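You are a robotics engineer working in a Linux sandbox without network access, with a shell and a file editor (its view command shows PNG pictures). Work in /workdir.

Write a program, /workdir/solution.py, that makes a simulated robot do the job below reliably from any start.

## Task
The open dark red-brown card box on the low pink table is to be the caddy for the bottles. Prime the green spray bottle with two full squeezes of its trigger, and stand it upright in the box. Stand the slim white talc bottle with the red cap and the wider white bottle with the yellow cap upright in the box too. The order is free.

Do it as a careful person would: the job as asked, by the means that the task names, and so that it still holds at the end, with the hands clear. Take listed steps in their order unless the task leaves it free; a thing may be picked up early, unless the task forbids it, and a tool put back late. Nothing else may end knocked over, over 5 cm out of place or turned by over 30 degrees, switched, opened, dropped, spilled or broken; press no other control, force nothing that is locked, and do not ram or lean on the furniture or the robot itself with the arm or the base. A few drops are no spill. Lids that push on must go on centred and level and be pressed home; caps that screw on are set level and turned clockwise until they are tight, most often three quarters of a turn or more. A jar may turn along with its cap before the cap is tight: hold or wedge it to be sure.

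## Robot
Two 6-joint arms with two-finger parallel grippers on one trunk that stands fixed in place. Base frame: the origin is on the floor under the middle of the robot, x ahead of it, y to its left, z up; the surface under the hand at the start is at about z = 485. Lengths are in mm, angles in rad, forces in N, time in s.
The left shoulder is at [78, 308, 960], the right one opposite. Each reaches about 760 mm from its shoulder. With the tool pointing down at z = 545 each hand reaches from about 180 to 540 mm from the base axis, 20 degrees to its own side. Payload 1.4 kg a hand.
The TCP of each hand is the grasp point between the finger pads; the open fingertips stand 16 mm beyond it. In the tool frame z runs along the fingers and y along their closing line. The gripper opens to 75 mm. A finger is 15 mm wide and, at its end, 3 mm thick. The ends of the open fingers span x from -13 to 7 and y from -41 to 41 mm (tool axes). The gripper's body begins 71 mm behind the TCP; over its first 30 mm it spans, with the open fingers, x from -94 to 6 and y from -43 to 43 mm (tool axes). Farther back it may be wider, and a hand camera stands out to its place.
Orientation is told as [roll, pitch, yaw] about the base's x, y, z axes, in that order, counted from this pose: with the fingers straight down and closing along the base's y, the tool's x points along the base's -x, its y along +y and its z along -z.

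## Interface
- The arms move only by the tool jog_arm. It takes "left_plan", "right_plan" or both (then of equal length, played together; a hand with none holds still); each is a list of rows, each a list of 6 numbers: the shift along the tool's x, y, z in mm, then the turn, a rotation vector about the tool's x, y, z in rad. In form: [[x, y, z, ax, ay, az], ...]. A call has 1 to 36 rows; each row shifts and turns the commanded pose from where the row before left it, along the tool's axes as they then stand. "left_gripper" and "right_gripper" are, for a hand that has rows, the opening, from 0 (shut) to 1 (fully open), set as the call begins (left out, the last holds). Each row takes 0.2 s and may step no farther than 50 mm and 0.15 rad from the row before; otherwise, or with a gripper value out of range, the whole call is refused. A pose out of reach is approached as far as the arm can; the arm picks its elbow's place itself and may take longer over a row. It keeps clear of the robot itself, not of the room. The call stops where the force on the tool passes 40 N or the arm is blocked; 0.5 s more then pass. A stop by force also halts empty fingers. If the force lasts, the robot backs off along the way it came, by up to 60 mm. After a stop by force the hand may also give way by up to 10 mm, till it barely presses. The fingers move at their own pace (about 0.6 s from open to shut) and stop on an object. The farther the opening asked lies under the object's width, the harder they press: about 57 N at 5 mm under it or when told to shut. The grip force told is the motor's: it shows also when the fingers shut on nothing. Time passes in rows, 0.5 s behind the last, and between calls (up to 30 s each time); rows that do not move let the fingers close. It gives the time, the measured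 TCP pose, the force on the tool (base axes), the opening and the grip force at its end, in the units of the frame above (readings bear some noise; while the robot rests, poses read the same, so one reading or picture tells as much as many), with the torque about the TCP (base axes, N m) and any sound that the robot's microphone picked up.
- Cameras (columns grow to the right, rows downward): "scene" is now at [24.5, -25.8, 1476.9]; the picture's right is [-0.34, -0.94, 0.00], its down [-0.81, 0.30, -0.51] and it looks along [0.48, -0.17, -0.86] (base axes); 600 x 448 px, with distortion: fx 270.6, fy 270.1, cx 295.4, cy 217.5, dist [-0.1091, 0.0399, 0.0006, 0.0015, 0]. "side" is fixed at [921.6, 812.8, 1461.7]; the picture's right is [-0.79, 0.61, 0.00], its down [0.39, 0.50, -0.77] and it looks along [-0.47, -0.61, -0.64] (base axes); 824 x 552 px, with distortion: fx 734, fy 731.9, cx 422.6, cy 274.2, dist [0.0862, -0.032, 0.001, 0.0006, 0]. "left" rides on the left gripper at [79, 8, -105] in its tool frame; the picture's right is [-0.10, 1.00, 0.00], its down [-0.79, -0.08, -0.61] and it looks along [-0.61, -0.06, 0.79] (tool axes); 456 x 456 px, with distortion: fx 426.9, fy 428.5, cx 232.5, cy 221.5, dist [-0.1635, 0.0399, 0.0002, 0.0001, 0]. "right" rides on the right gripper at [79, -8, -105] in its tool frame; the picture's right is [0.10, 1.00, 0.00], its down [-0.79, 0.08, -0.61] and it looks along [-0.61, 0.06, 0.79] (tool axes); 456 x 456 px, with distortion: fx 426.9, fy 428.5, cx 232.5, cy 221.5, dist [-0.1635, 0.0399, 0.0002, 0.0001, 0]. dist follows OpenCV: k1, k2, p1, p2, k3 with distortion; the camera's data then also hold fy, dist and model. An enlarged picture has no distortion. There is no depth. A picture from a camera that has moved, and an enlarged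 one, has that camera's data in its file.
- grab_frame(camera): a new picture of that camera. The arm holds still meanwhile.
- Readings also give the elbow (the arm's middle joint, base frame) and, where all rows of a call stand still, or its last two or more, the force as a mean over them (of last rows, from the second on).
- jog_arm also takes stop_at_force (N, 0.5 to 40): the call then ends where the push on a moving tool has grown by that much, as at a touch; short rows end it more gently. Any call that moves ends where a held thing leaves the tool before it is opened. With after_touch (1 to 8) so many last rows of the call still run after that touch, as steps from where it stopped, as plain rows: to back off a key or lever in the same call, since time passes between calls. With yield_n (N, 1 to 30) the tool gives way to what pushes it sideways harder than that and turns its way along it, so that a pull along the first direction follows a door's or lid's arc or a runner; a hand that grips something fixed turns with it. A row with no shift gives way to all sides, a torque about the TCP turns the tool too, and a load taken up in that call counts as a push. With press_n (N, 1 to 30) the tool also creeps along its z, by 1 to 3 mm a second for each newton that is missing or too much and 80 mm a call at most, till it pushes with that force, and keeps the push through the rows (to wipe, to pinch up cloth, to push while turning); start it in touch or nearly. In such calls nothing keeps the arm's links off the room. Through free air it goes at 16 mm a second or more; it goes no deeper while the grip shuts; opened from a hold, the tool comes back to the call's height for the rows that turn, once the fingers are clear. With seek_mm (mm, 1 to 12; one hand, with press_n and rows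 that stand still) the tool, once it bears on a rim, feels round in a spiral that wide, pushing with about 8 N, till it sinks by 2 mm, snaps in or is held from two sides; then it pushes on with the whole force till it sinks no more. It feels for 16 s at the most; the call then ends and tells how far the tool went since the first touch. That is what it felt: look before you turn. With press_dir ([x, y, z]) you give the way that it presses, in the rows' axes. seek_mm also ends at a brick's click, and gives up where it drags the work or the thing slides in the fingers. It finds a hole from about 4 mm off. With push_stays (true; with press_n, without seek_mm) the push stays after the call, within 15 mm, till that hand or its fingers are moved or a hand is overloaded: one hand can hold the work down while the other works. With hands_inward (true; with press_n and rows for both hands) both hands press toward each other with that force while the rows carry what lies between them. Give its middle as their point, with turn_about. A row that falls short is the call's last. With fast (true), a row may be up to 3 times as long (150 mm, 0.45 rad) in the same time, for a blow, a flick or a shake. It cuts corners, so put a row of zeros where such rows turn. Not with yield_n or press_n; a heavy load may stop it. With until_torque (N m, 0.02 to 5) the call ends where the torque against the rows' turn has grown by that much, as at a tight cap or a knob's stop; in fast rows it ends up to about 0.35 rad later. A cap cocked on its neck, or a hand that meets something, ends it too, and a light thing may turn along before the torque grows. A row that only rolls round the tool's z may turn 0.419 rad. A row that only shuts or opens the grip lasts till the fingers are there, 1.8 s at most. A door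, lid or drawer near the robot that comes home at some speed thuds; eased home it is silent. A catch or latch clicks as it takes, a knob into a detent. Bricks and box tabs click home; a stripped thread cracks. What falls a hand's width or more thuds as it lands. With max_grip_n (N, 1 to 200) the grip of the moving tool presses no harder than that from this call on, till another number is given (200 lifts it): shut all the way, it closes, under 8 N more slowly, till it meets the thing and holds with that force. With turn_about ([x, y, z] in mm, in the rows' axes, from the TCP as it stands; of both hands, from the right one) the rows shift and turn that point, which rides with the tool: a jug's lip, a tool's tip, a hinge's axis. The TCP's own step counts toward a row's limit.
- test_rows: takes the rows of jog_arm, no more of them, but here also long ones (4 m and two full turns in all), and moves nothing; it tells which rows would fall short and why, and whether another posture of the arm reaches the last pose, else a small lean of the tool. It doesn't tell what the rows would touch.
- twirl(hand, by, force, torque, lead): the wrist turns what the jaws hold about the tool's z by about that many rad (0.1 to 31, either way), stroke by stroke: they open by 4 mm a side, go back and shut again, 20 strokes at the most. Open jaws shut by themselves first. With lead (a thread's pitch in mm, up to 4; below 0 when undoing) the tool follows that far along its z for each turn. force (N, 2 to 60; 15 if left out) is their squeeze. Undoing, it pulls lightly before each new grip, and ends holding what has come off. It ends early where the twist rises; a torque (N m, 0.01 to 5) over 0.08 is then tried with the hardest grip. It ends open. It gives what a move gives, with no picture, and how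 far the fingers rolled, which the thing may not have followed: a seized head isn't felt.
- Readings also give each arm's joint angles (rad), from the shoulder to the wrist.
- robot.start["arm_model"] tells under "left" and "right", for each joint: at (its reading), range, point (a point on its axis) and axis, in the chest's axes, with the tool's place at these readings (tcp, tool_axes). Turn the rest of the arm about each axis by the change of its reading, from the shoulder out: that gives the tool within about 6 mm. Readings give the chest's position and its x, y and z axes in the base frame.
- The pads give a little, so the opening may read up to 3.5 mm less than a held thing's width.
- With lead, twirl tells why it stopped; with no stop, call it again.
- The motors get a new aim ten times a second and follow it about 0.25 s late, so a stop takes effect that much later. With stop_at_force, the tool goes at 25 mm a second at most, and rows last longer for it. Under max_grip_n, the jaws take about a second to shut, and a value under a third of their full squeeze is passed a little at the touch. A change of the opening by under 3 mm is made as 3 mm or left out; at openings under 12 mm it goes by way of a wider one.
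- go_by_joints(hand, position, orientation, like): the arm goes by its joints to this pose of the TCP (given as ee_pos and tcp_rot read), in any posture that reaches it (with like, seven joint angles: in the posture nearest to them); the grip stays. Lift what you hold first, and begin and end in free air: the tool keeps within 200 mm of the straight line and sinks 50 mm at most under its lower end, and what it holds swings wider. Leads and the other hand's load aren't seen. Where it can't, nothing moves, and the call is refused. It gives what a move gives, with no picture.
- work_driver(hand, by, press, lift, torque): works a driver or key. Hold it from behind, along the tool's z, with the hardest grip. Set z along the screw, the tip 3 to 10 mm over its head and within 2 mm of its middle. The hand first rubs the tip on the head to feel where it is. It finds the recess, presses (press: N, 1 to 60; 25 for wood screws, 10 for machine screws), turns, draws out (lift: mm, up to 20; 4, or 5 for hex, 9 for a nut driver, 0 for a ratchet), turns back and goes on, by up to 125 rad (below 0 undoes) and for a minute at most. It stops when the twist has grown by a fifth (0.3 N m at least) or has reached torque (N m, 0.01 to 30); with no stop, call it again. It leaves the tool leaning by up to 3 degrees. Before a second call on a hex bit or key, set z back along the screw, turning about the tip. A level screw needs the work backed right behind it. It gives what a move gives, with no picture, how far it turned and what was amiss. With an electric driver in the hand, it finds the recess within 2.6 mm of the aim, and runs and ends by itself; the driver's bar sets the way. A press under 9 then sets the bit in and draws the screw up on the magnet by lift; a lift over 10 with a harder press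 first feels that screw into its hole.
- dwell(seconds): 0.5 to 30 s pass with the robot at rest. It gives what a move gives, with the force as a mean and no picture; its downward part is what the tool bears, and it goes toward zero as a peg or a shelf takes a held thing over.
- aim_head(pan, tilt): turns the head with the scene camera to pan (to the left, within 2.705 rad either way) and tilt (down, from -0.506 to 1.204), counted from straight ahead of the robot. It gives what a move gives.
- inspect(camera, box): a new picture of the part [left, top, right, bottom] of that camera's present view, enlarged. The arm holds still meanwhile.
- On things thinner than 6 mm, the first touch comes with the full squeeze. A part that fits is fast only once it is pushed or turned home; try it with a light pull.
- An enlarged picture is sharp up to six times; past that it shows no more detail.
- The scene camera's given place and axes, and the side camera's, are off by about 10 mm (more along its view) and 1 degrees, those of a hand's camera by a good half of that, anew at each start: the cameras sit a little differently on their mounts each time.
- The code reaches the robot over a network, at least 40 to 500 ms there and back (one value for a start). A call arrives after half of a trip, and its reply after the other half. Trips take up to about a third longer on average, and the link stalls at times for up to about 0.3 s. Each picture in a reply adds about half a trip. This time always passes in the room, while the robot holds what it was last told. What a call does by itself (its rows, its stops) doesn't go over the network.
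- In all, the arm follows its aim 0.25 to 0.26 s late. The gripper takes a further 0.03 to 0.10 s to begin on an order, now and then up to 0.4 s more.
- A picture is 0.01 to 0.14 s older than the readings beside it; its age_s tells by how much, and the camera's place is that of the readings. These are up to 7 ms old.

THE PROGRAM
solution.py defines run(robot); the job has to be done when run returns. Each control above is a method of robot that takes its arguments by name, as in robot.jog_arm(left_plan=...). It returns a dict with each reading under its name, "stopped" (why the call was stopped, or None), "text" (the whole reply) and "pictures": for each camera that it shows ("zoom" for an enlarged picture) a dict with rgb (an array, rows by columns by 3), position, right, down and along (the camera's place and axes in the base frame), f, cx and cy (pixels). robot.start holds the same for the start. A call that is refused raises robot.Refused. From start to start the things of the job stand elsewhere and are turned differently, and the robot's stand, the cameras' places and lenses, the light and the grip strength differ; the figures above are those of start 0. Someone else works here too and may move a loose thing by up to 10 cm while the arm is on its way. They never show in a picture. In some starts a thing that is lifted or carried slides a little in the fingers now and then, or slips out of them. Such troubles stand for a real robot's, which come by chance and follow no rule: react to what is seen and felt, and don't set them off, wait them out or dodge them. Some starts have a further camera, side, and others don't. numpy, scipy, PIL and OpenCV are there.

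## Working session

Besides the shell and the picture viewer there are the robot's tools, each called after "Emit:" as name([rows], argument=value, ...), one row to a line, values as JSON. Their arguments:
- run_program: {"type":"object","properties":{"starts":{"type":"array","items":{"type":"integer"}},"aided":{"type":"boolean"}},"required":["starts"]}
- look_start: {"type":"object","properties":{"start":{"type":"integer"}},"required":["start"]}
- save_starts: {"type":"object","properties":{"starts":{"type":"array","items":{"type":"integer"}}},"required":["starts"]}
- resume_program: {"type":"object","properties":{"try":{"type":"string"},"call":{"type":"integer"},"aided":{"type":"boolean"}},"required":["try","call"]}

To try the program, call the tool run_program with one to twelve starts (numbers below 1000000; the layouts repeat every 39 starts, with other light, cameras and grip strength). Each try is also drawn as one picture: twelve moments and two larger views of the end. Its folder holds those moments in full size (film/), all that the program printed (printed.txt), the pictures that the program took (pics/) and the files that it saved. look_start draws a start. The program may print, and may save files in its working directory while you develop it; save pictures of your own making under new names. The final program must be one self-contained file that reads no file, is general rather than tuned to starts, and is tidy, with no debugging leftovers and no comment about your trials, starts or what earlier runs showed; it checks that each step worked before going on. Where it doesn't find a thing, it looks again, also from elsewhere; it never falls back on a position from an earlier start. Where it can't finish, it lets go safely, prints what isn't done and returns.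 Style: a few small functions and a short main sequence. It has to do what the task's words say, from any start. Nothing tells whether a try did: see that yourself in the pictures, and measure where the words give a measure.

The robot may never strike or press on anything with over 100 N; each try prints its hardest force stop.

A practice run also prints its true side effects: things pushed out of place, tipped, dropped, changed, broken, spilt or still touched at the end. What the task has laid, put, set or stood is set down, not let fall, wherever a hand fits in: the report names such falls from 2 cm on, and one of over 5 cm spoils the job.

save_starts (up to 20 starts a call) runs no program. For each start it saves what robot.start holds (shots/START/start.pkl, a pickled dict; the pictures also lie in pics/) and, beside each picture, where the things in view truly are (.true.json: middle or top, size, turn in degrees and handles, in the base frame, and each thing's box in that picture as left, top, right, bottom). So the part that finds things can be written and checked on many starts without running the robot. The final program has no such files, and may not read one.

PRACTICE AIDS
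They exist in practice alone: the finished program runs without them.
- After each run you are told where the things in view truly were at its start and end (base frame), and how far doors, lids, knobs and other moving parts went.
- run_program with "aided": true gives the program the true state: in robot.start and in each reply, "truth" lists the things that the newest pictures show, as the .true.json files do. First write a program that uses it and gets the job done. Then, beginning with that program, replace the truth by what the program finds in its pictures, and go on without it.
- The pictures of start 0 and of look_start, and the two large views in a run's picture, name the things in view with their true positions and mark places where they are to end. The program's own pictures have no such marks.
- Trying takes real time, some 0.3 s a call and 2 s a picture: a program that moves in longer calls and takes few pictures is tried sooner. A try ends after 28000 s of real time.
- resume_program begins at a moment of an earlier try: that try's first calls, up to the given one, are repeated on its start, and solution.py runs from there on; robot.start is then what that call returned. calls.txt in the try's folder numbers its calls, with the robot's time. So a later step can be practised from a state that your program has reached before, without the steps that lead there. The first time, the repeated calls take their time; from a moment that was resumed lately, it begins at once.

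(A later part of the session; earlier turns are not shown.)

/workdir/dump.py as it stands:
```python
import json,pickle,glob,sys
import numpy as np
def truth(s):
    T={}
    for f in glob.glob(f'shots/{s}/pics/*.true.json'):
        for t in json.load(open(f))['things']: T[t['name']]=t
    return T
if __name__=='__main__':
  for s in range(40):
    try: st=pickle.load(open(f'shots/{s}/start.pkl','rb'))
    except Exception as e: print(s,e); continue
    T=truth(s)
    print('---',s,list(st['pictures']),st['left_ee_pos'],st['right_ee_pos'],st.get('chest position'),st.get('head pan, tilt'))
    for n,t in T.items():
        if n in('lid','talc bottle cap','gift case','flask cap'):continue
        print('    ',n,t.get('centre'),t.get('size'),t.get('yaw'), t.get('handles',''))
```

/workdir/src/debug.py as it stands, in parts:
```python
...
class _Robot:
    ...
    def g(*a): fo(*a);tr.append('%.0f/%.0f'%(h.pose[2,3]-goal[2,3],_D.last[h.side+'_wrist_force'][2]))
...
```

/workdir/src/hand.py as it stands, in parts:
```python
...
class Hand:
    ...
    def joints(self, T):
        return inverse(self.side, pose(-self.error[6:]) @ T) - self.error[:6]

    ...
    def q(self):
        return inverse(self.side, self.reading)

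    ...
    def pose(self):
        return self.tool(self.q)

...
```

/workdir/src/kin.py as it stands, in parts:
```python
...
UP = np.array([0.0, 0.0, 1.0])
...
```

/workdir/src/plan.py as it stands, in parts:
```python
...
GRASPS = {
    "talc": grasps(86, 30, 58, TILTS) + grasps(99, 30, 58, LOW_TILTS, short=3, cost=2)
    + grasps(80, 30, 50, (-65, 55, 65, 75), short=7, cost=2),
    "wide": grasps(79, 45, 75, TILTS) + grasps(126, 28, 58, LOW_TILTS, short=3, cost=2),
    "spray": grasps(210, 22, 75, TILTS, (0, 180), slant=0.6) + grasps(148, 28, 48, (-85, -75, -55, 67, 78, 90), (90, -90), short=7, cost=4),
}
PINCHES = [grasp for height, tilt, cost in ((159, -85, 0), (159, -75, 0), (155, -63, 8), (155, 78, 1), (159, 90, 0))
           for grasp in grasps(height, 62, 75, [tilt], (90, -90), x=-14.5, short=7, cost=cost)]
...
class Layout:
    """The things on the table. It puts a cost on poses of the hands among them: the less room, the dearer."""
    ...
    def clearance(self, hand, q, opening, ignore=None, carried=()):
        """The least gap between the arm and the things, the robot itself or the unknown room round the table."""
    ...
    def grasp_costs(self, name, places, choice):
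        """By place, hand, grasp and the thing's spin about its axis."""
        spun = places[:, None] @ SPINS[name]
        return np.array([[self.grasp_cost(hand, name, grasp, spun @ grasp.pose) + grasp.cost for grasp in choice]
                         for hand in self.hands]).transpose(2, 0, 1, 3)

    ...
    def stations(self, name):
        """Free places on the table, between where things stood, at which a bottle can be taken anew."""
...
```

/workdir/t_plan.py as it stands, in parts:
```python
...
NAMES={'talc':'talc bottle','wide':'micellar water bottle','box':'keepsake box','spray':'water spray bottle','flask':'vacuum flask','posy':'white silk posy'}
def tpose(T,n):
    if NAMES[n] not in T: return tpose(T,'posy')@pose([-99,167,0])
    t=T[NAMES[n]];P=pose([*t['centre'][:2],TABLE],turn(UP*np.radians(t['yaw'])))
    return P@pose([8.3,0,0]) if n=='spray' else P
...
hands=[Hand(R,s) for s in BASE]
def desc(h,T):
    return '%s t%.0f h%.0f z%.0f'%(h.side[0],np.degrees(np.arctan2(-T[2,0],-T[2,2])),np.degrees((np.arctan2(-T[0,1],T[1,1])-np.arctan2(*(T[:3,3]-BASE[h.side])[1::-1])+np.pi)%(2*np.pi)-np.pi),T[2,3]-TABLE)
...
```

View /workdir/pics/z.png

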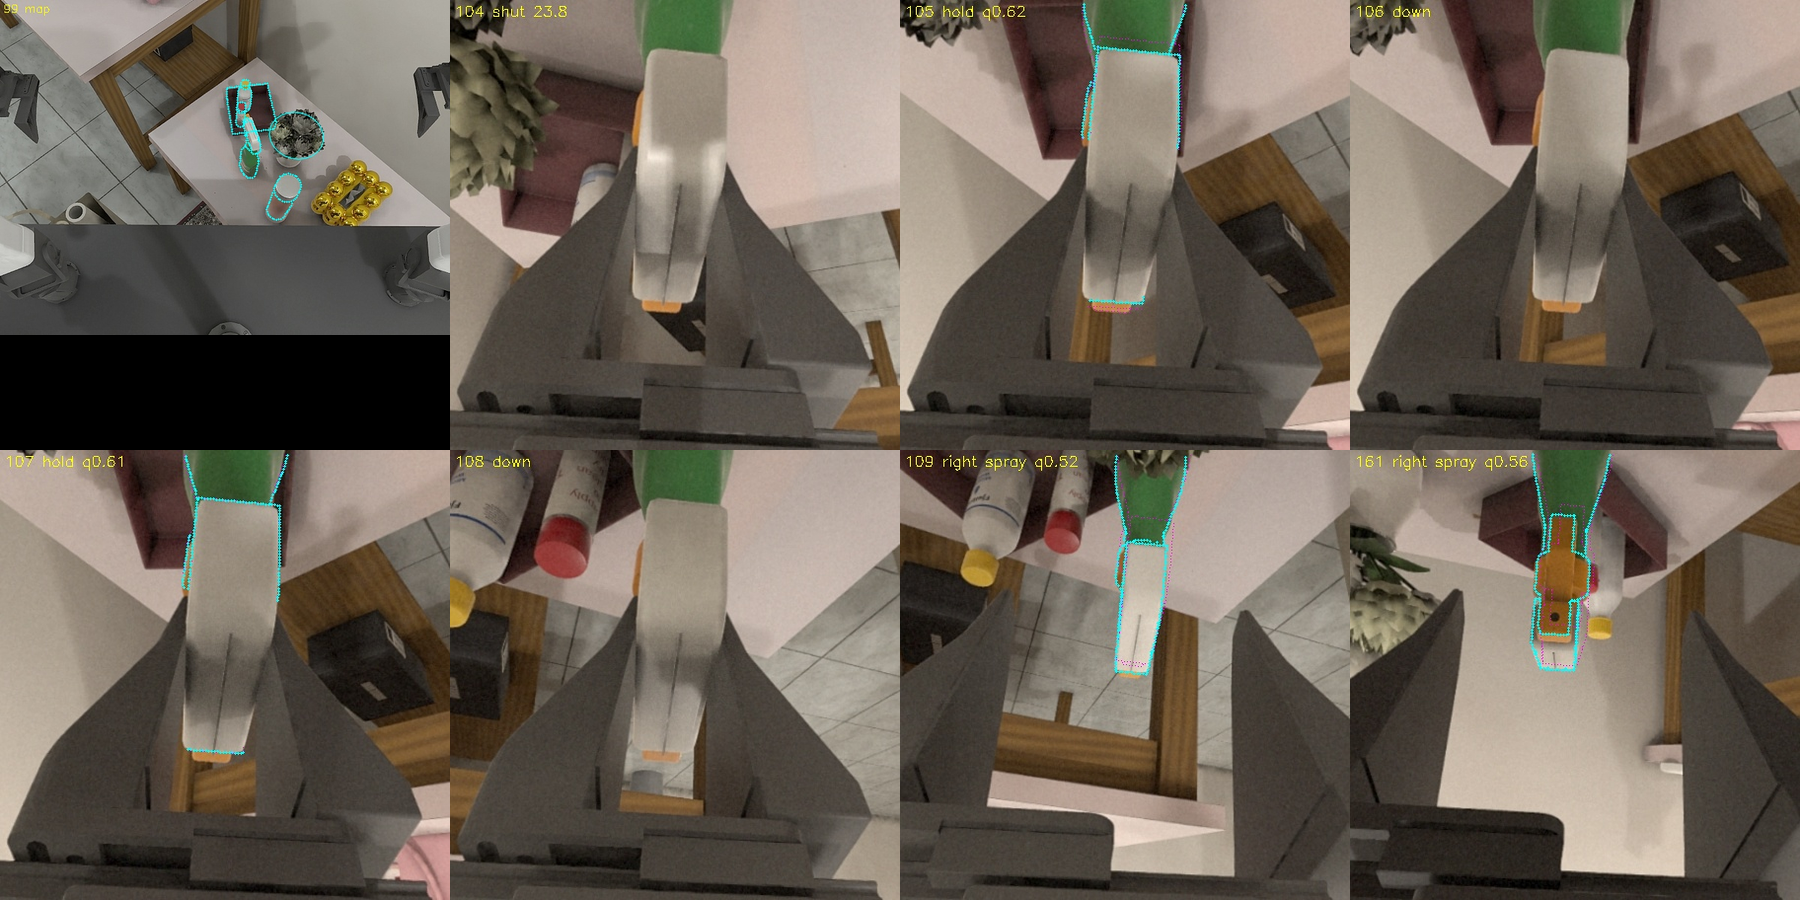

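```bash
cd /workdir && export OMP_NUM_THREADS=1 && grep -E "sight .* l " runs/013_start12/log.txt | tail -1 | cut -c1-200; cat > t_x.py <<'EOF'
exec(open('t_plan.py').read().split("if __name__")[0])
T=truth(12);things={n:tpose(T,n) for n in NAMES};spots=[t[:2,3]+[-12,5] for t in things.values()]
for n,p in dict(box=(614,-140),flask=(270,-218),spray=(573,168),posy=(459,-263),talc=(617,-201),wide=(607,-86)).items(): things[n][:2,3]=p
hands[1].error=np.r_[np.radians([.5,.3,0,1.8,-1.8,-2.2]),-2.2,-1.4,-4]
import re
l=[l for l in open('runs/013_start12/log.txt') if re.search('sight \d+ l',l)][-1];m=re.search(r'E \[(.*?)\] \[(.*?)\]',l)
hands[0].error=np.r_[np.radians([float(x) for x in m[1].split()]),[float(x) for x in m[2].split()]]
L=Layout(hands,things,spots);Tt=things['spray'][None];ch=GRASPS['spray']
take=L.grasp_costs('spray',Tt,ch)[0][...,0]
for hi,gi in np.argwhere(take<200): print('take',desc(hands[hi],Tt[0]@ch[gi].pose),round(take[hi,gi]))
pin=L.grasp_costs('spray',Tt,PINCHES)[0][...,0];print('pinch',pin.min())
slots,c=L.slots('spray',True);print(len(slots),c.min());put=L.grasp_costs('spray',slots,ch).min(-1)+c[:,None,None];print('put',put.min())
st,c=L.stations('spray');print(len(st));print('pinch there',L.grasp_costs('spray',st,PINCHES).min())
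for hi,gi in np.argwhere(take<200)[:3]:
    h=hands[hi];g=ch[gi];P=Tt@g.pose
    for nm,Q in (('at',P),('back',P@pose(g.away*100)),('up',pose(70*UP)@P)): q=h.joints(Q);print(nm,q.round(2).tolist(),L.clearance(h,q,g.opening,'spray'))
EOF
python t_x.py
```

```text
  12    21  sight 1 l box  q 0.76 m 4.3 s 1.1 [ 16.1 -31.1  -3.1] [-1.3 -2.  -1.1] E [ 0.3 -0.7 -0.2  3.2  0.4 -0.8] [-4.2 14.2  4.4] err [-10.1   4.2] yaw 1
pinch 10001.454223157256
114 2.805240739426302
put 3.7198611901980643
175
pinch there 2.313869822388533/workdir/t_x.py:6: SyntaxWarning: invalid escape sequence '\d'
  l=[l for l in open('runs/013_start12/log.txt') if re.search('sight \d+ l',l)][-1];m=re.search(r'E \[(.*?)\] \[(.*?)\]',l)
```

```bash
cd /workdir; wc -l src/*.py; cat build.sh; cat src/kin.py src/cam.py src/hand.py
```

```text
   65 src/cam.py
  104 src/debug.py
   13 src/exp.py
  136 src/hand.py
  252 src/job.py
  116 src/kin.py
  215 src/plan.py
  281 src/vis.py
 1182 total
#!/bin/bash
cd /workdir; cat src/kin.py src/cam.py src/vis.py src/hand.py src/plan.py src/job.py > solution.py
[ "$1" = final ] || cat src/debug.py >> solution.py
python -c "import ast;ast.parse(open('solution.py').read())" && wc -l solution.py
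"""Prime the spray bottle and stand it, the talc bottle and the wide bottle upright in the card box.

The head camera maps the table. Each hand's own camera then guides that hand and teaches it how far its readings
are off. Grasps, places and paths are chosen among many candidates by their room and the joints' range.
Lengths are in mm, angles in rad; poses are 4 x 4 matrices, a thing's with its origin in the middle of its foot.
"""
from collections import namedtuple

import cv2
import numpy as np
from numpy.linalg import inv, norm
from scipy.optimize import least_squares
from scipy.spatial import ConvexHull
from scipy.spatial.transform import Rotation

TABLE = 485.0
UP = np.array([0.0, 0.0, 1.0])
TOOL_DOWN = np.diag([-1.0, 1.0, -1.0])


class Trouble(Exception):
    """A step didn't work out, and the table has to be looked at again."""


def require(condition, complaint):
    if not condition:
        raise Trouble(complaint)


# ---------------------------------------------------------------- poses and the arms' geometry

BASE = {"left": np.array([60.0, 300.0, 960.0]), "right": np.array([60.0, -300.0, 960.0])}
SHOULDER, UPPER, FORE, CRANK, WRIST = 20.0, 264.0, 252.2, 0.2402, 74.0
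WRIST_TO_TCP = np.array([44.5, 0.0, 166.0])
LOW = np.array([-2.5, -1.5, 0.5, -1.5, -1.5, -2.02])
HIGH = np.array([2.5, 2.0, 3.0, 1.5, 1.5, 2.02])


def turn(vector):
    vector = np.asarray(vector, float)
    return Rotation.from_rotvec(vector.reshape(-1, 3)).as_matrix().reshape(vector.shape + (3,))


def about(axis, angle):
    return turn(np.multiply.outer(angle, np.eye(3)["xyz".index(axis)]))


def pose(position=(0, 0, 0), rotation=np.eye(3)):
    position, rotation = np.asarray(position, float), np.asarray(rotation, float)
    T = np.zeros(np.broadcast_shapes(position.shape[:-1], rotation.shape[:-2]) + (4, 4))
    T[..., :3, :3], T[..., :3, 3], T[..., 3, 3] = rotation, position, 1
    return T


def apply(T, points):
    return points @ np.swapaxes(T[..., :3, :3], -1, -2) + T[..., None, :3, 3]


def dot(a, b):
    return (a * b).sum(-1)


def grid(*axes):
    return [values.ravel() for values in np.meshgrid(*axes, indexing="ij")]


def step_between(A, B):
    D = inv(A) @ B
    return np.concatenate([D[..., :3, 3], Rotation.from_matrix(D[..., :3, :3]).as_rotvec()], -1)


def apart(A, B):
    """How far two poses differ, a turn counting as what it does at a hand's length."""
    step = step_between(A, B)
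    return max(norm(step[:3]), 100 * norm(step[3:]))


def tool_axes(heading, tilt):
    """Fingers closing level and leaning from straight down toward the heading."""
    return about("z", heading) @ about("y", -tilt) @ TOOL_DOWN


def arm_joints(side, q):
    """Where the elbow and the two wrist joints are."""
    point, points = BASE[side] + about("z", q[..., 0]) @ [SHOULDER, 0, 0], []
    for length, angle in ((UPPER, q[..., 1]), (FORE, q[..., 1:3].sum(-1) - CRANK), (WRIST, q[..., 1:4].sum(-1))):
        point = point + length * np.stack([np.sin(angle) * np.cos(q[..., 0]), np.sin(angle) * np.sin(q[..., 0]),
                                           np.cos(angle)], -1)
        points.append(point)
    return points


def forward(side, q):
    R = about("z", q[..., 0]) @ about("y", q[..., 1:4].sum(-1)) @ about("x", -q[..., 4]) @ about("z", q[..., 5])
    return pose(arm_joints(side, q)[-1] + R @ WRIST_TO_TCP, R)


def inverse(side, T):
    """The joint angles for tool poses; the elbow comes out straight where they are out of reach."""
    x, z = T[..., :3, 0], T[..., :3, 2]
    w = T[..., :3, 3] - T[..., :3, :3] @ WRIST_TO_TCP - BASE[side]
    swing = np.arctan2(w[..., 1], w[..., 0])
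    out = np.stack([np.cos(swing), np.sin(swing), 0 * swing], -1)
    pitch = np.arctan2(dot(z, out), z[..., 2]) % (2 * np.pi)
    r = dot(w, out) - SHOULDER - WRIST * np.sin(pitch)
    h = w[..., 2] - WRIST * np.cos(pitch)
    bend = np.arccos(np.clip((r * r + h * h - UPPER ** 2 - FORE ** 2) / (2 * UPPER * FORE), -1, 1))
    lift = np.arctan2(r, h) - np.arctan2(FORE * np.sin(bend), UPPER + FORE * np.cos(bend))
    unrolled = out * np.cos(pitch)[..., None] - UP * np.sin(pitch)[..., None]
    roll = np.arctan2(dot(x, np.cross(z, unrolled)), dot(x, unrolled))
    yaw = np.arcsin(np.clip(dot(z, np.cross(UP, out)), -1, 1))
    return np.stack([swing, lift, bend + CRANK, pitch - lift - bend - CRANK, yaw, roll], -1)


def read_pose(reply, side):
    return pose(reply[side + "_ee_pos"], Rotation.from_euler("xyz", reply[side + "_tcp_rot"]).as_matrix() @ TOOL_DOWN)


# ---------------------------------------------------------------- pictures

class View:
    """A picture without distortion, with its camera's pose and its colours measured against the table's."""

    def __init__(self, picture):
        self.K = np.array([[picture["f"], 0, picture["cx"]], [0, picture.get("fy", picture["f"]), picture["cy"]], [0, 0, 1]])
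        self.rgb = np.ascontiguousarray(picture["rgb"])
        if "dist" in picture:
            self.rgb = cv2.undistort(self.rgb, self.K, np.asarray(picture["dist"], float))
        axes = np.array([picture["right"], picture["down"], picture["along"]]).T
        self.pose = pose(picture["position"], Rotation.from_matrix(axes).as_matrix())
        image = cv2.GaussianBlur(self.rgb.astype(np.float32), (0, 0), 1.0) + 2
        r, g, b = np.moveaxis(image * 150 / table_colour(image), -1, 0)
        red, blue = np.log(r / g), np.log(b / g)
        tones = np.log(cv2.GaussianBlur(self.rgb.astype(np.float32), (0, 0), 0.8) + 15)
        self.grey, self.tones = g, tones @ np.float32([[0.3, 1.2, 0], [0.5, -1.2, -1], [0.2, 0, 1]])
        self.hidden = np.pad(np.zeros(np.array(g.shape) - 10, np.uint8), 5, constant_values=1)
        self.masks = {name: mask.astype(np.uint8) for name, mask in {
            "red": (red > 0.5) & (r - g > 48) & (blue > -0.25),
            "yellow": (red > -0.2) & (red < 0.26) & (blue < -0.55) & (g > 50),
            "orange": (red > 0.24) & (red < 1.0) & (blue < -0.6) & (r > 85),
            "green": (red < -0.35) & (blue < -0.15) & (g > 15),
            "maroon": (red + blue > 0.17) & (blue > -0.1) & (r - g < 48) & (g < 100),
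            "salmon": (red > 0.18) & (red < 0.6) & (blue < -0.06) & (blue > -0.45) & (r > 55),
            "leaf": (red + blue < -0.08) & (red > -0.45) & (red < 0.02) & (blue > -0.6),
            "white": (np.abs(red) < 0.2) & (np.abs(blue) < 0.25) & (g > 35),
            "pale": (np.abs(red) < 0.15) & (np.abs(blue) < 0.15) & (g > 65),
        }.items()}

    def project(self, points):
        local = (points - self.pose[:3, 3]) @ self.pose[:3, :3]
        return local[..., :2] / np.maximum(local[..., 2:], 15) * self.K.diagonal()[:2] + self.K[:2, 2]

    def ray(self, pixel):
        return self.pose[:3, :3] @ np.linalg.solve(self.K, [pixel[0], pixel[1], 1])

    def at_height(self, pixel, z):
        ray = self.ray(pixel)
        return self.pose[:3, 3] + ray * (z - self.pose[2, 3]) / min(ray[2], -1e-3)

    def depth(self, point):
        return dot(point - self.pose[:3, 3], self.pose[:3, 2])

    def hide(self, *parts):
        """Leave out of account what lies behind these convex parts."""
        for corners in parts:
            self.hidden |= grow(fill(np.zeros_like(self.hidden), self, corners), 7)


def table_colour(image):
    """The pinkest of the picture's bright, nearly grey colours."""
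    pixels = image[::4, ::4].reshape(-1, 3)
    red, blue = np.log(pixels[:, ::2] / pixels[:, 1:2]).T
    pale = (pixels[:, 1] > 0.6 * np.percentile(pixels[:, 1], 90)) & (np.abs(red) < 0.3) & (np.abs(blue) < 0.25)
    if pale.sum() < 100:
        return np.array([155.0, 143.0, 143.0])
    pink = (red + blue)[pale]
    return np.median(pixels[pale][pink >= np.percentile(pink, 65)], 0)


def grow(mask, radius):
    return cv2.dilate(mask, cv2.getStructuringElement(cv2.MORPH_ELLIPSE, (2 * int(radius) + 1,) * 2))


# ---------------------------------------------------------------- one hand

ERROR_SPREAD = np.diag([0.015, 0.015, 0.02, 0.045, 0.045, 0.045, 15, 15, 5]) ** 2
ERROR_DRIFT = np.diag([0.002, 0.003, 0.004, 0.008, 0.008, 0.008, 1.5, 1.5, 1.5]) ** 2
BRISK, SLOW = 40, 14


class Hand:
    """One arm with its gripper and camera. Its error is six joint offsets and a shift, learnt from the pictures."""

    def __init__(self, robot, side):
        self.robot, self.side = robot, side
        self.reading, self.gap = read_pose(robot.start, side), robot.start[side + "_finger_gap"]
        self.error, self.doubt = np.zeros(9), ERROR_SPREAD
        self.camera = inv(self.reading) @ View(robot.start["pictures"][side]).pose
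        self.finger_maps, self.mount = 0, np.eye(4)
        self.load = self.hold = None
        self.mishaps = []
        self.rest = pose([330, 1.4 * BASE[side][1], 920], TOOL_DOWN)

    def joints(self, T):
        return inverse(self.side, pose(-self.error[6:]) @ T) - self.error[:6]

    def tool(self, q, change=0):
        error = self.error + change
        return pose(error[6:]) @ forward(self.side, q + error[:6])

    @property
    def q(self):
        return inverse(self.side, self.reading)

    @property
    def pose(self):
        return self.tool(self.q)

    def jog(self, rows, **options):
        for first in range(0, len(rows), 36):
            reply = self.robot.jog_arm(**{self.side + "_plan": np.array(rows)[first:first + 36].tolist()}, **options)
            self.reading, self.gap = read_pose(reply, self.side), reply[self.side + "_finger_gap"]
            require(not reply["stopped"], f"the {self.side} arm was stopped: {reply['stopped']}")

    def grip(self, gap, force=200, aside=0):
        """Set the fingers' gap, while the hand moves aside along their closing line."""
        rows = [[0, aside / 2, 0, 0, 0, 0]] * 2 + [[0] * 6] * (5 if gap == 0 else 2)
        self.jog(rows, max_grip_n=force, **{self.side + "_gripper": gap / 75})

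    def line(self, A, B):
        """Joint angles along the straight way between two poses, as far as the joints go."""
        share = np.linspace(0, 1, 150)[:, None] * step_between(A, B)
        return self.joints(A @ pose(share[:, :3], turn(share[:, 3:]))).clip(LOW, HIGH)

    def sweep(self, first, last):
        """Joint angles on an easy arc between two postures, with a held bottle kept from swinging over."""
        path = np.linspace(first, last, 150)
        if self.load is None:
            return path
        poses = self.tool(path)
        axis = (poses @ self.hold)[:, :3, 2]
        wanted = np.linspace(axis[0], axis[-1], 150)
        poses[:, :3, :3] = turn(np.cross(axis, wanted / norm(wanted, axis=1, keepdims=True))) @ poses[:, :3, :3]
        return self.joints(poses).clip(LOW, HIGH)

    def carried(self):
        """The balls that cover the held bottle, in the tool's frame."""
        return np.c_[apply(self.hold, BALLS[self.load][:, :3]), BALLS[self.load][:, 3]] if self.load else ()

    def follow(self, path, pace):
        """Run along a path of joint angles, easing in and out, at up to pace mm a row."""
        poses = forward(self.side, np.vstack([self.q, path]))
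        steps = step_between(poses[:-1], poses[1:])
        effort = np.r_[0, np.maximum(norm(steps[:, :3], axis=1), 330 * norm(steps[:, 3:], axis=1)).cumsum()] / pace
        eased = effort[-1] * (1 - np.cos(np.linspace(0, np.pi, int(1.6 * effort[-1]) + 2))) / 2
        poses = forward(self.side, np.stack([np.interp(eased, effort, q) for q in np.vstack([self.q, path]).T], 1))
        self.jog(step_between(poses[:-1], poses[1:]))

    def slide(self, goal, within=2.0):
        """Go straight to the goal, then make up for what the soft joints fall short of it."""
        goal = self.tool(self.joints(goal).clip(LOW, HIGH))
        for _ in range(4):
            if apart(self.pose, goal) < within:
                break
            self.follow(self.line(self.pose, goal), SLOW)

    def lower(self, goal):
        """Sink in steps toward the goal until the hand follows no more, and give how far above the goal that was."""
        short = 0.0
        for count in range(40):
            height = self.pose[2, 3] - goal[2, 3]
            step = 10 if height > 22 else 4
            self.follow(self.line(self.pose, pose(UP * (height - step)) @ goal), SLOW)
            sunk = height - (self.pose[2, 3] - goal[2, 3])
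            short = short + step - sunk if count and sunk < 0.6 * step else 0
            if short > 1.3 * step or height - sunk < -25:
                break
        return self.pose[2, 3] - goal[2, 3]

    def view(self):
        """A picture from the hand's camera, whose seat is checked against the open fingertips in it."""
        view = View(self.robot.grab_frame(camera=self.side)["pictures"][self.side])
        self.reading, view.pose = view.pose @ inv(self.camera), self.camera
        if self.gap > 73:
            self.finger_maps = self.finger_maps + finger_edges(view)
            self.mount = mount_correction(view, self.finger_maps)
        view.pose = self.mount @ self.camera
        jaw = JAW - [0, (75 - self.gap) / 2, 0]
        view.hide(jaw, jaw * [1, -1, 1], PALM)
        view.pose = self.pose @ view.pose
        return view

    def check_hold(self, view):
        """See whether the held bottle has slid or swung between the pads, and blank it out of the view."""
        axes = np.kron(np.eye(2), self.pose[:3, :3])
        spread = axes @ np.diag([7, 1.5, 7, 0.02, 0.1, 0.03]) ** 2 @ axes.T
        found = track(view, self.load, self.pose @ self.hold, spread)
        if found.match > CLEAR_MATCH:
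            self.hold = inv(self.pose) @ found.pose
        view.hide(*(apply(self.pose @ self.hold, part) for _, part in SHAPES[self.load]))

    def sight(self, name, T, astray):
        """Look for a thing that should be near T. Learn the arm's error from it and give its pose, or None."""
        view, centre, before = self.view(), centre_of(T, name), self.pose
        if self.load:
            self.check_hold(view)
        carried = inv(before) @ pose(centre)
        effect = np.stack([step_between(self.tool(self.q, change) @ carried, pose(centre)) / 1e-4
                           for change in 1e-4 * np.eye(9)], 1)
        doubt = self.doubt + ERROR_DRIFT
        spread = effect @ doubt @ effect.T + looseness(name, T, astray)
        found = track(view, name, T, spread)
        if found.match < LEAST_MATCH or found.move @ inv(spread) @ found.move > 30:
            return None
        gain = doubt @ effect.T @ inv(spread)
        self.error, self.doubt = self.error + gain @ found.move, doubt - gain @ (spread - found.spread) @ gain.T
        return resting(self.pose @ inv(before) @ found.pose, name, lowest(T, name))
```

```bash
cd /workdir; cat src/plan.py
```

```text
# ---------------------------------------------------------------- choosing grasps, places and paths

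# Upright prisms with rounded corners: middle x and z, half sizes, corner radius.
BULK = {
    "talc": [(0, 55, 0, 0, 55, 15)],
    "wide": [(0, 52, 0, 0, 52, 24), (0, 120, 0, 0, 16, 14)],
    "spray": [(0, 60, 14.5, 0, 60, 26), (-8, 170, 36, 0, 55, 14)],
    "box": [(0, 25, 73.5, 81, 25, 1.5)],
    "flask": [(0, 117, 0, 0, 117, 36)],
    "posy": [(0, 160, 0, 0, 42, 85), (0, 110, 0, 0, 110, 58)],
    "trunk": [(0, 860, 140, 410, 53, 30), (0, 420, 110, 380, 420, 10)],
    "shoulder": [(0, 130, 0, 0, 200, 75)],
    "other arm": [(-100, 200, 120, 0, 220, 110)],
}
# Balls (x, y, z, radius) that cover a shut finger, the rest of the hand, and each bottle below the fingers.
FINGER_BALLS = np.array([(0, 1.5, 10, 6), (-4, 1.5, -4, 8), (-2, 4, -24, 8), (-26, 3, -22, 8), (-4, 11, -48, 11),
                         (-30, 10, -46, 12), (-58, 5, -48, 11), (-45, 8, -72, 16), (-10, 8, -72, 15)])
BODY_BALLS = np.array([(x, y, -86, 17) for x in (-79, -9) for y in (-28, 0, 28)] + [
    (-44, 0, -112, 40), (-44, 0, -166, 44), (15, 0, -128, 22), (52, 0, -125, 22), (88, 0, -116, 28)], float)
BALLS = {"talc": np.array([(0, 0, z, 15) for z in (12, 40, 66, 96)], float),
         "wide": np.array([(0, 0, z, 24) for z in (20, 50, 80)], float),
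         "spray": np.array([(x, 0, z, 26) for z in (22, 66) for x in (-15, 15)] + [(0, 0, 125, 22), (-40, 0, 185, 20)], float)}
BOX_INSIDE, BOX_FLOOR, BOX_RIM = np.array([72.0, 79.5]), 4.0, 50.0
AMPLE = np.array([0.1, 0.1, 0.15, 0.06, 0.1, 0.1])
CAMERA = np.array([79.0, 0.0, -105.0])
STAND_OFF = 100
TOO_DEAR = 60

Grasp = namedtuple("Grasp", "pose away width opening cost")
Step = namedtuple("Step", "action name hand grasp place")


def distance_to(name, T, points):
    x, y, z = np.tensordot(T[:3, :3].T, points - T[:3, 3], (1, -1))
    distances = []
    for mid_x, mid_z, half_x, half_y, half_z, radius in BULK[name]:
        ahead, aside = abs(x - mid_x) - half_x, abs(y) - half_y
        across = np.hypot(ahead.clip(0), aside.clip(0)) + np.maximum(ahead, aside).clip(None, 0)
        distances.append(np.maximum((abs(across) if name == "box" else across) - radius, abs(z - mid_z) - half_z))
    return np.min(distances, 0)


def penalty(margin, ample):
    """1 for an ample margin, growing steeply as it shrinks."""
    return (ample / np.maximum(margin, ample / 100)) ** 2


def grasps(height, width, opening, tilts, headings=(0,), x=0, short=0, slant=0, cost=0):
    """Ways to put the pads on a point of a thing, with the tool's pose told in the thing's frame."""
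    return [Grasp(pose([x, 0, height], tool_axes(*np.radians([heading, tilt]))) @ pose([5, 0, -short]),
                  np.array([slant, 0, -1]), width, opening, cost + (abs(tilt - 18) / 60) ** 2) for heading in headings for tilt in tilts]


TILTS, LOW_TILTS = (-60, -45, -30, -15, 0, 15, 30, 40, 50, 60, 70), (30, 40, 50, 60, 70, 80)
GRASPS = {
    "talc": grasps(86, 30, 58, TILTS) + grasps(99, 30, 58, LOW_TILTS, short=3, cost=2)
    + grasps(80, 30, 50, (-65, 55, 65, 75), short=7, cost=2),
    "wide": grasps(79, 45, 75, TILTS) + grasps(126, 28, 58, LOW_TILTS, short=3, cost=2),
    "spray": grasps(210, 22, 75, TILTS, (0, 180), slant=0.6) + grasps(148, 28, 48, (-85, -75, -55, 67, 78, 90), (90, -90), short=7, cost=4),
}
PINCHES = [grasp for height, tilt, cost in ((159, -85, 0), (159, -75, 0), (155, -63, 8), (155, 78, 1), (159, 90, 0))
           for grasp in grasps(height, 62, 75, [tilt], (90, -90), x=-14.5, short=7, cost=cost)]
SPINS = {name: pose(rotation=about("z", np.radians(np.arange(0, 360, step))))
         for name, step in (("talc", 10), ("wide", 10), ("spray", 360))}


class Layout:
    """The things on the table. It puts a cost on poses of the hands among them: the less room, the dearer."""

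    def __init__(self, hands, things, spots):
        self.hands, self.things, self.spots = hands, things, np.array(spots)
        self.fence = ConvexHull([(0, 0), (100, 150), (100, -300), *spots]).equations

    def clearance(self, hand, q, opening, ignore=None, carried=()):
        """The least gap between the arm and the things, the robot itself or the unknown room round the table."""
        finger = FINGER_BALLS + [0, opening / 2, 0, 0]
        balls = np.array([*finger, *finger * [1, -1, 1, 1], *BODY_BALLS, *carried])
        elbow, wrist, _ = arm_joints(hand.side, q)
        forearm = wrist[:, None] + np.array([[0], [0.25], [0.5]]) * (elbow - wrist)[:, None]
        points, as_read = (np.concatenate([apply(T, balls[:, :3]), forearm], 1) for T in (hand.tool(q), forward(hand.side, q)))
        other = next(other for other in self.hands if other is not hand)
        body = {"trunk": np.eye(4), "shoulder": pose(BASE[hand.side]), "other arm": pose(other.rest[:3, 3])}
        inside = 125 - (points[..., :2] @ self.fence[:, :2].T + self.fence[:, 2]).max(-1)
        gaps = [points[..., 2] - TABLE, np.maximum(inside, points[..., 2] - TABLE - 320)]
        gaps += [distance_to(name, T, points) for name, T in self.things.items() if name != ignore]
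        gaps += [distance_to(name, T, as_read) for name, T in body.items()]
        return (np.min(gaps, 0) - np.r_[balls[:, 3], 42, 38, 38]).min(-1)

    def cost(self, hand, stages, ignore=None, carried=(), ample=18):
        """The cost of the worst of some stages, each an array of poses with the fingers' opening there."""
        joints = [hand.joints(poses) for poses, _ in stages]
        strain = np.max([penalty(np.minimum(q - LOW, HIGH - q), AMPLE).max(-1) for q in joints], 0)
        crowding = np.zeros_like(strain)
        for q, (_, opening) in zip(joints, stages):
            able = strain + crowding < TOO_DEAR
            crowding[able] = np.maximum(crowding[able], penalty(self.clearance(hand, q[able], opening, ignore, carried), ample))
        return strain + crowding + 0.15 * (joints[0][..., 4:] ** 2).sum(-1)

    def grasp_cost(self, hand, name, grasp, poses):
        """The cost of coming to these poses along the fingers, and of rising from them with the bottle."""
        stages = [(poses @ pose(grasp.away * back), grasp.opening) for back in (0, STAND_OFF / 2, STAND_OFF)]
        tried = sum(norm((poses - T) * [100, 100, 100, 1], axis=(-2, -1)) < 70 for T in hand.mishaps)
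        return self.cost(hand, stages + [(pose(70 * UP) @ poses, grasp.width)], name) + 5 * tried

    def grasp_costs(self, name, places, choice):
        """By place, hand, grasp and the thing's spin about its axis."""
        spun = places[:, None] @ SPINS[name]
        return np.array([[self.grasp_cost(hand, name, grasp, spun @ grasp.pose) + grasp.cost for grasp in choice]
                         for hand in self.hands]).transpose(2, 0, 1, 3)

    def viewpoint(self, hand, point, lowest=0):
        """A pose from which the hand's camera sees the point well, past the fingers and what they hold."""
        heading, tilt, distance, aside = grid(np.radians(np.arange(0, 360, 15)), np.radians(np.arange(-30, 61, 10)),
                                              np.arange(280, 600, 50), (-0.27, 0.27) if hand.load else (0,))
        axes = tool_axes(heading, tilt)
        seen = CAMERA + distance[:, None] * (np.array([-0.42, 0, 0.9]) + np.outer(aside, [0, 1, 0]))
        poses = pose(point - (axes @ seen[..., None])[..., 0], axes)
        cost = self.cost(hand, [(poses, 75)], None, hand.carried(), 50) + (distance / 250) ** 2 + (tilt / 0.8) ** 2
        sight_line = point + np.linspace(0.25, 1, 12)[:, None, None] * (apply(poses, CAMERA[None])[:, 0] - point)
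        for name, T in {**self.things, "trunk": np.eye(4)}.items():
            cost += 4 * (1 - distance_to(name, T, sight_line).min(0) / 50).clip(0, 2) * (norm(T[:2, 3] - point[:2]) > 20)
        lean = np.arccos(np.clip((poses @ hand.hold)[:, 2, 2], -1, 1)) if hand.load else 0
        return poses[np.argmin(cost + 12 * lean ** 2 + np.maximum(lowest - poses[:, 2, 3], 0))]

    def way(self, hand, goal):
        """Paths of joint angles to the goal: up and out from the trunk, across and down, no farther than there is need."""
        start, ways = hand.pose, []
        for level, least_x in zip(*grid(np.arange(min(start[2, 3], goal[2, 3]), 1000, 30), (0, 330, 420))):
            above_start, above_goal = (pose(np.maximum(T[:3, 3], [least_x, -np.inf, level]), T[:3, :3]) for T in (start, goal))
            rise, sink = hand.line(start, above_start), hand.line(above_goal, goal)
            paths = rise, hand.sweep(rise[-1], sink[0]), sink
            q = np.vstack(paths)[::5]
            steps = norm(np.diff(q, axis=0) * [400, 400, 300, 200, 200, 60], axis=1)
            room = self.clearance(hand, q[1:], hand.gap, None, hand.carried())
            ways.append(((steps + (steps / 20) ** 2) @ (1 + 40 * np.exp(-room / 10)), room.min(), room[[0, -1]].min(), paths))
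        _, least_room, room_at_ends, paths = min(ways, key=lambda way: way[0])
        require(least_room > min(room_at_ends, 5) - 10, f"the {hand.side} hand has no free way")
        return paths

    def gaps(self, name, places, ignore):
        """The least gap between a bottle at each of the places and the other things."""
        points = apply(places, BALLS[name][:, :3])
        gaps = [distance_to(other, T, points) - BALLS[name][:, 3] for other, T in self.things.items() if other not in ignore]
        return np.min(gaps, (0, 2), initial=500) if gaps else np.full(len(places), 500)

    def slots(self, name, last):
        """Places in the box and their costs; all but the last bottle keep near the walls."""
        radius = BALLS[name][0, 3]
        x, y, yaw = grid(*np.outer(BOX_INSIDE - radius - 14, np.linspace(-1, 1, 9 if name == "spray" else 5)),
                         np.radians(np.arange(0, 360, 22.5 if name == "spray" else 360)))
        places = pose(np.c_[x, y, BOX_FLOOR + 0 * x], about("z", yaw))
        walls = (BOX_INSIDE - np.abs(apply(places, BALLS[name][:2, :3])[..., :2])).min(1) - radius
        places = self.things["box"] @ places
        cost = penalty(walls.min(1), 18) + penalty(self.gaps(name, places, [name, "box"]), 18)
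        cost += 0 if last else walls.sum(1) / 12
        return places[cost < 12], cost[cost < 12]

    def stations(self, name):
        """Free places on the table, between where things stood, at which a bottle can be taken anew."""
        fence = ConvexHull(self.spots, qhull_options="QJ").equations
        x, y, yaw = grid(*(np.arange(low, high, 45) for low, high in zip(self.spots.min(0), self.spots.max(0))),
                         np.radians(np.arange(0, 360, 30 if name == "spray" else 360)))
        places = pose(np.c_[x, y, TABLE + 0 * x], about("z", yaw))
        places = places[((np.c_[x, y] @ fence[:, :2].T + fence[:, 2]).max(1) < -5) & (x > 290)]
        cost = penalty(self.gaps(name, places, [name]), 35)
        return places[cost < 4], cost[cost < 4]

    def step(self, action, name, choice, costs, place=None):
        hand, index, spin = np.unravel_index(np.argmin(costs), costs.shape)
        grasp = choice[index]._replace(pose=SPINS[name][spin] @ choice[index].pose)
        return Step(action, name, self.hands[hand], grasp, place)

    def ways_in(self, name, last, to_prime):
        """The cheapest ways to get a bottle to some different slots: cost, slot and first step."""
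        T, choice = self.things[name][None], GRASPS[name]
        slots, slot_cost = self.slots(name, last)
        take = self.grasp_costs(name, T, choice)[0]
        put = self.grasp_costs(name, slots, choice).min(-1) + slot_cost[:, None, None]
        pinch = self.grasp_costs(name, T, PINCHES)[0] + TOO_DEAR * (not upright(T[0])) if to_prime else np.zeros(1)
        direct = total = (take.min(-1) + put).min((1, 2)) + pinch.min()
        if direct.min(initial=np.inf) > 24:
            stations, cost = self.stations(name)
            pinch_there = self.grasp_costs(name, stations, PINCHES).min((1, 2, 3)) if to_prime else 0 * cost
            leave = self.grasp_costs(name, stations, choice).min(-1)
            cost = cost + (take.min(-1) + leave).min((1, 2)) + np.minimum(pinch_there, pinch.min() + 1) + 10
            relay = cost + (leave + put[:, None]).min((2, 3))
            total = np.minimum(direct, relay.min(1, initial=np.inf))
        ways = []
        for slot in np.argsort(total):
            if total[slot] < TOO_DEAR and all(norm(slots[slot, :2, 3] - way[1][:2, 3]) > 45 for way in ways):
                via = np.argmin(relay[slot]) if total[slot] < direct[slot] else None
                if to_prime and (via is None or pinch.min() + 1 < pinch_there[via]):
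                    step = self.step("prime", name, PINCHES, pinch)
                elif via is None:
                    step = self.step("stow", name, choice, take + put[slot, ..., None], inv(self.things["box"]) @ slots[slot])
                else:
                    step = self.step("shift", name, choice, take + leave[via, ..., None], stations[via])
                ways.append((total[slot], slots[slot], step))
        return ways[:1 if last else 4]

    def plan(self, names, to_prime, bound=np.inf):
        """The cost of a good order and arrangement for the bottles that are left, and its first step."""
        best = (min(bound, 2 * TOO_DEAR * len(names)), None)
        for name in names:
            others = [other for other in names if other != name]
            for cost, slot, step in self.ways_in(name, not others, to_prime and name == "spray"):
                if cost + 3 * len(others) < best[0]:
                    after = Layout(self.hands, {**self.things, name: slot}, self.spots)
                    cost += after.plan(others, to_prime, best[0] - cost)[0]
                    best = (cost, step) if cost < best[0] - 1e-6 else best
                if best[1] and best[0] < 14 * len(names):
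                    return best
        return best
```

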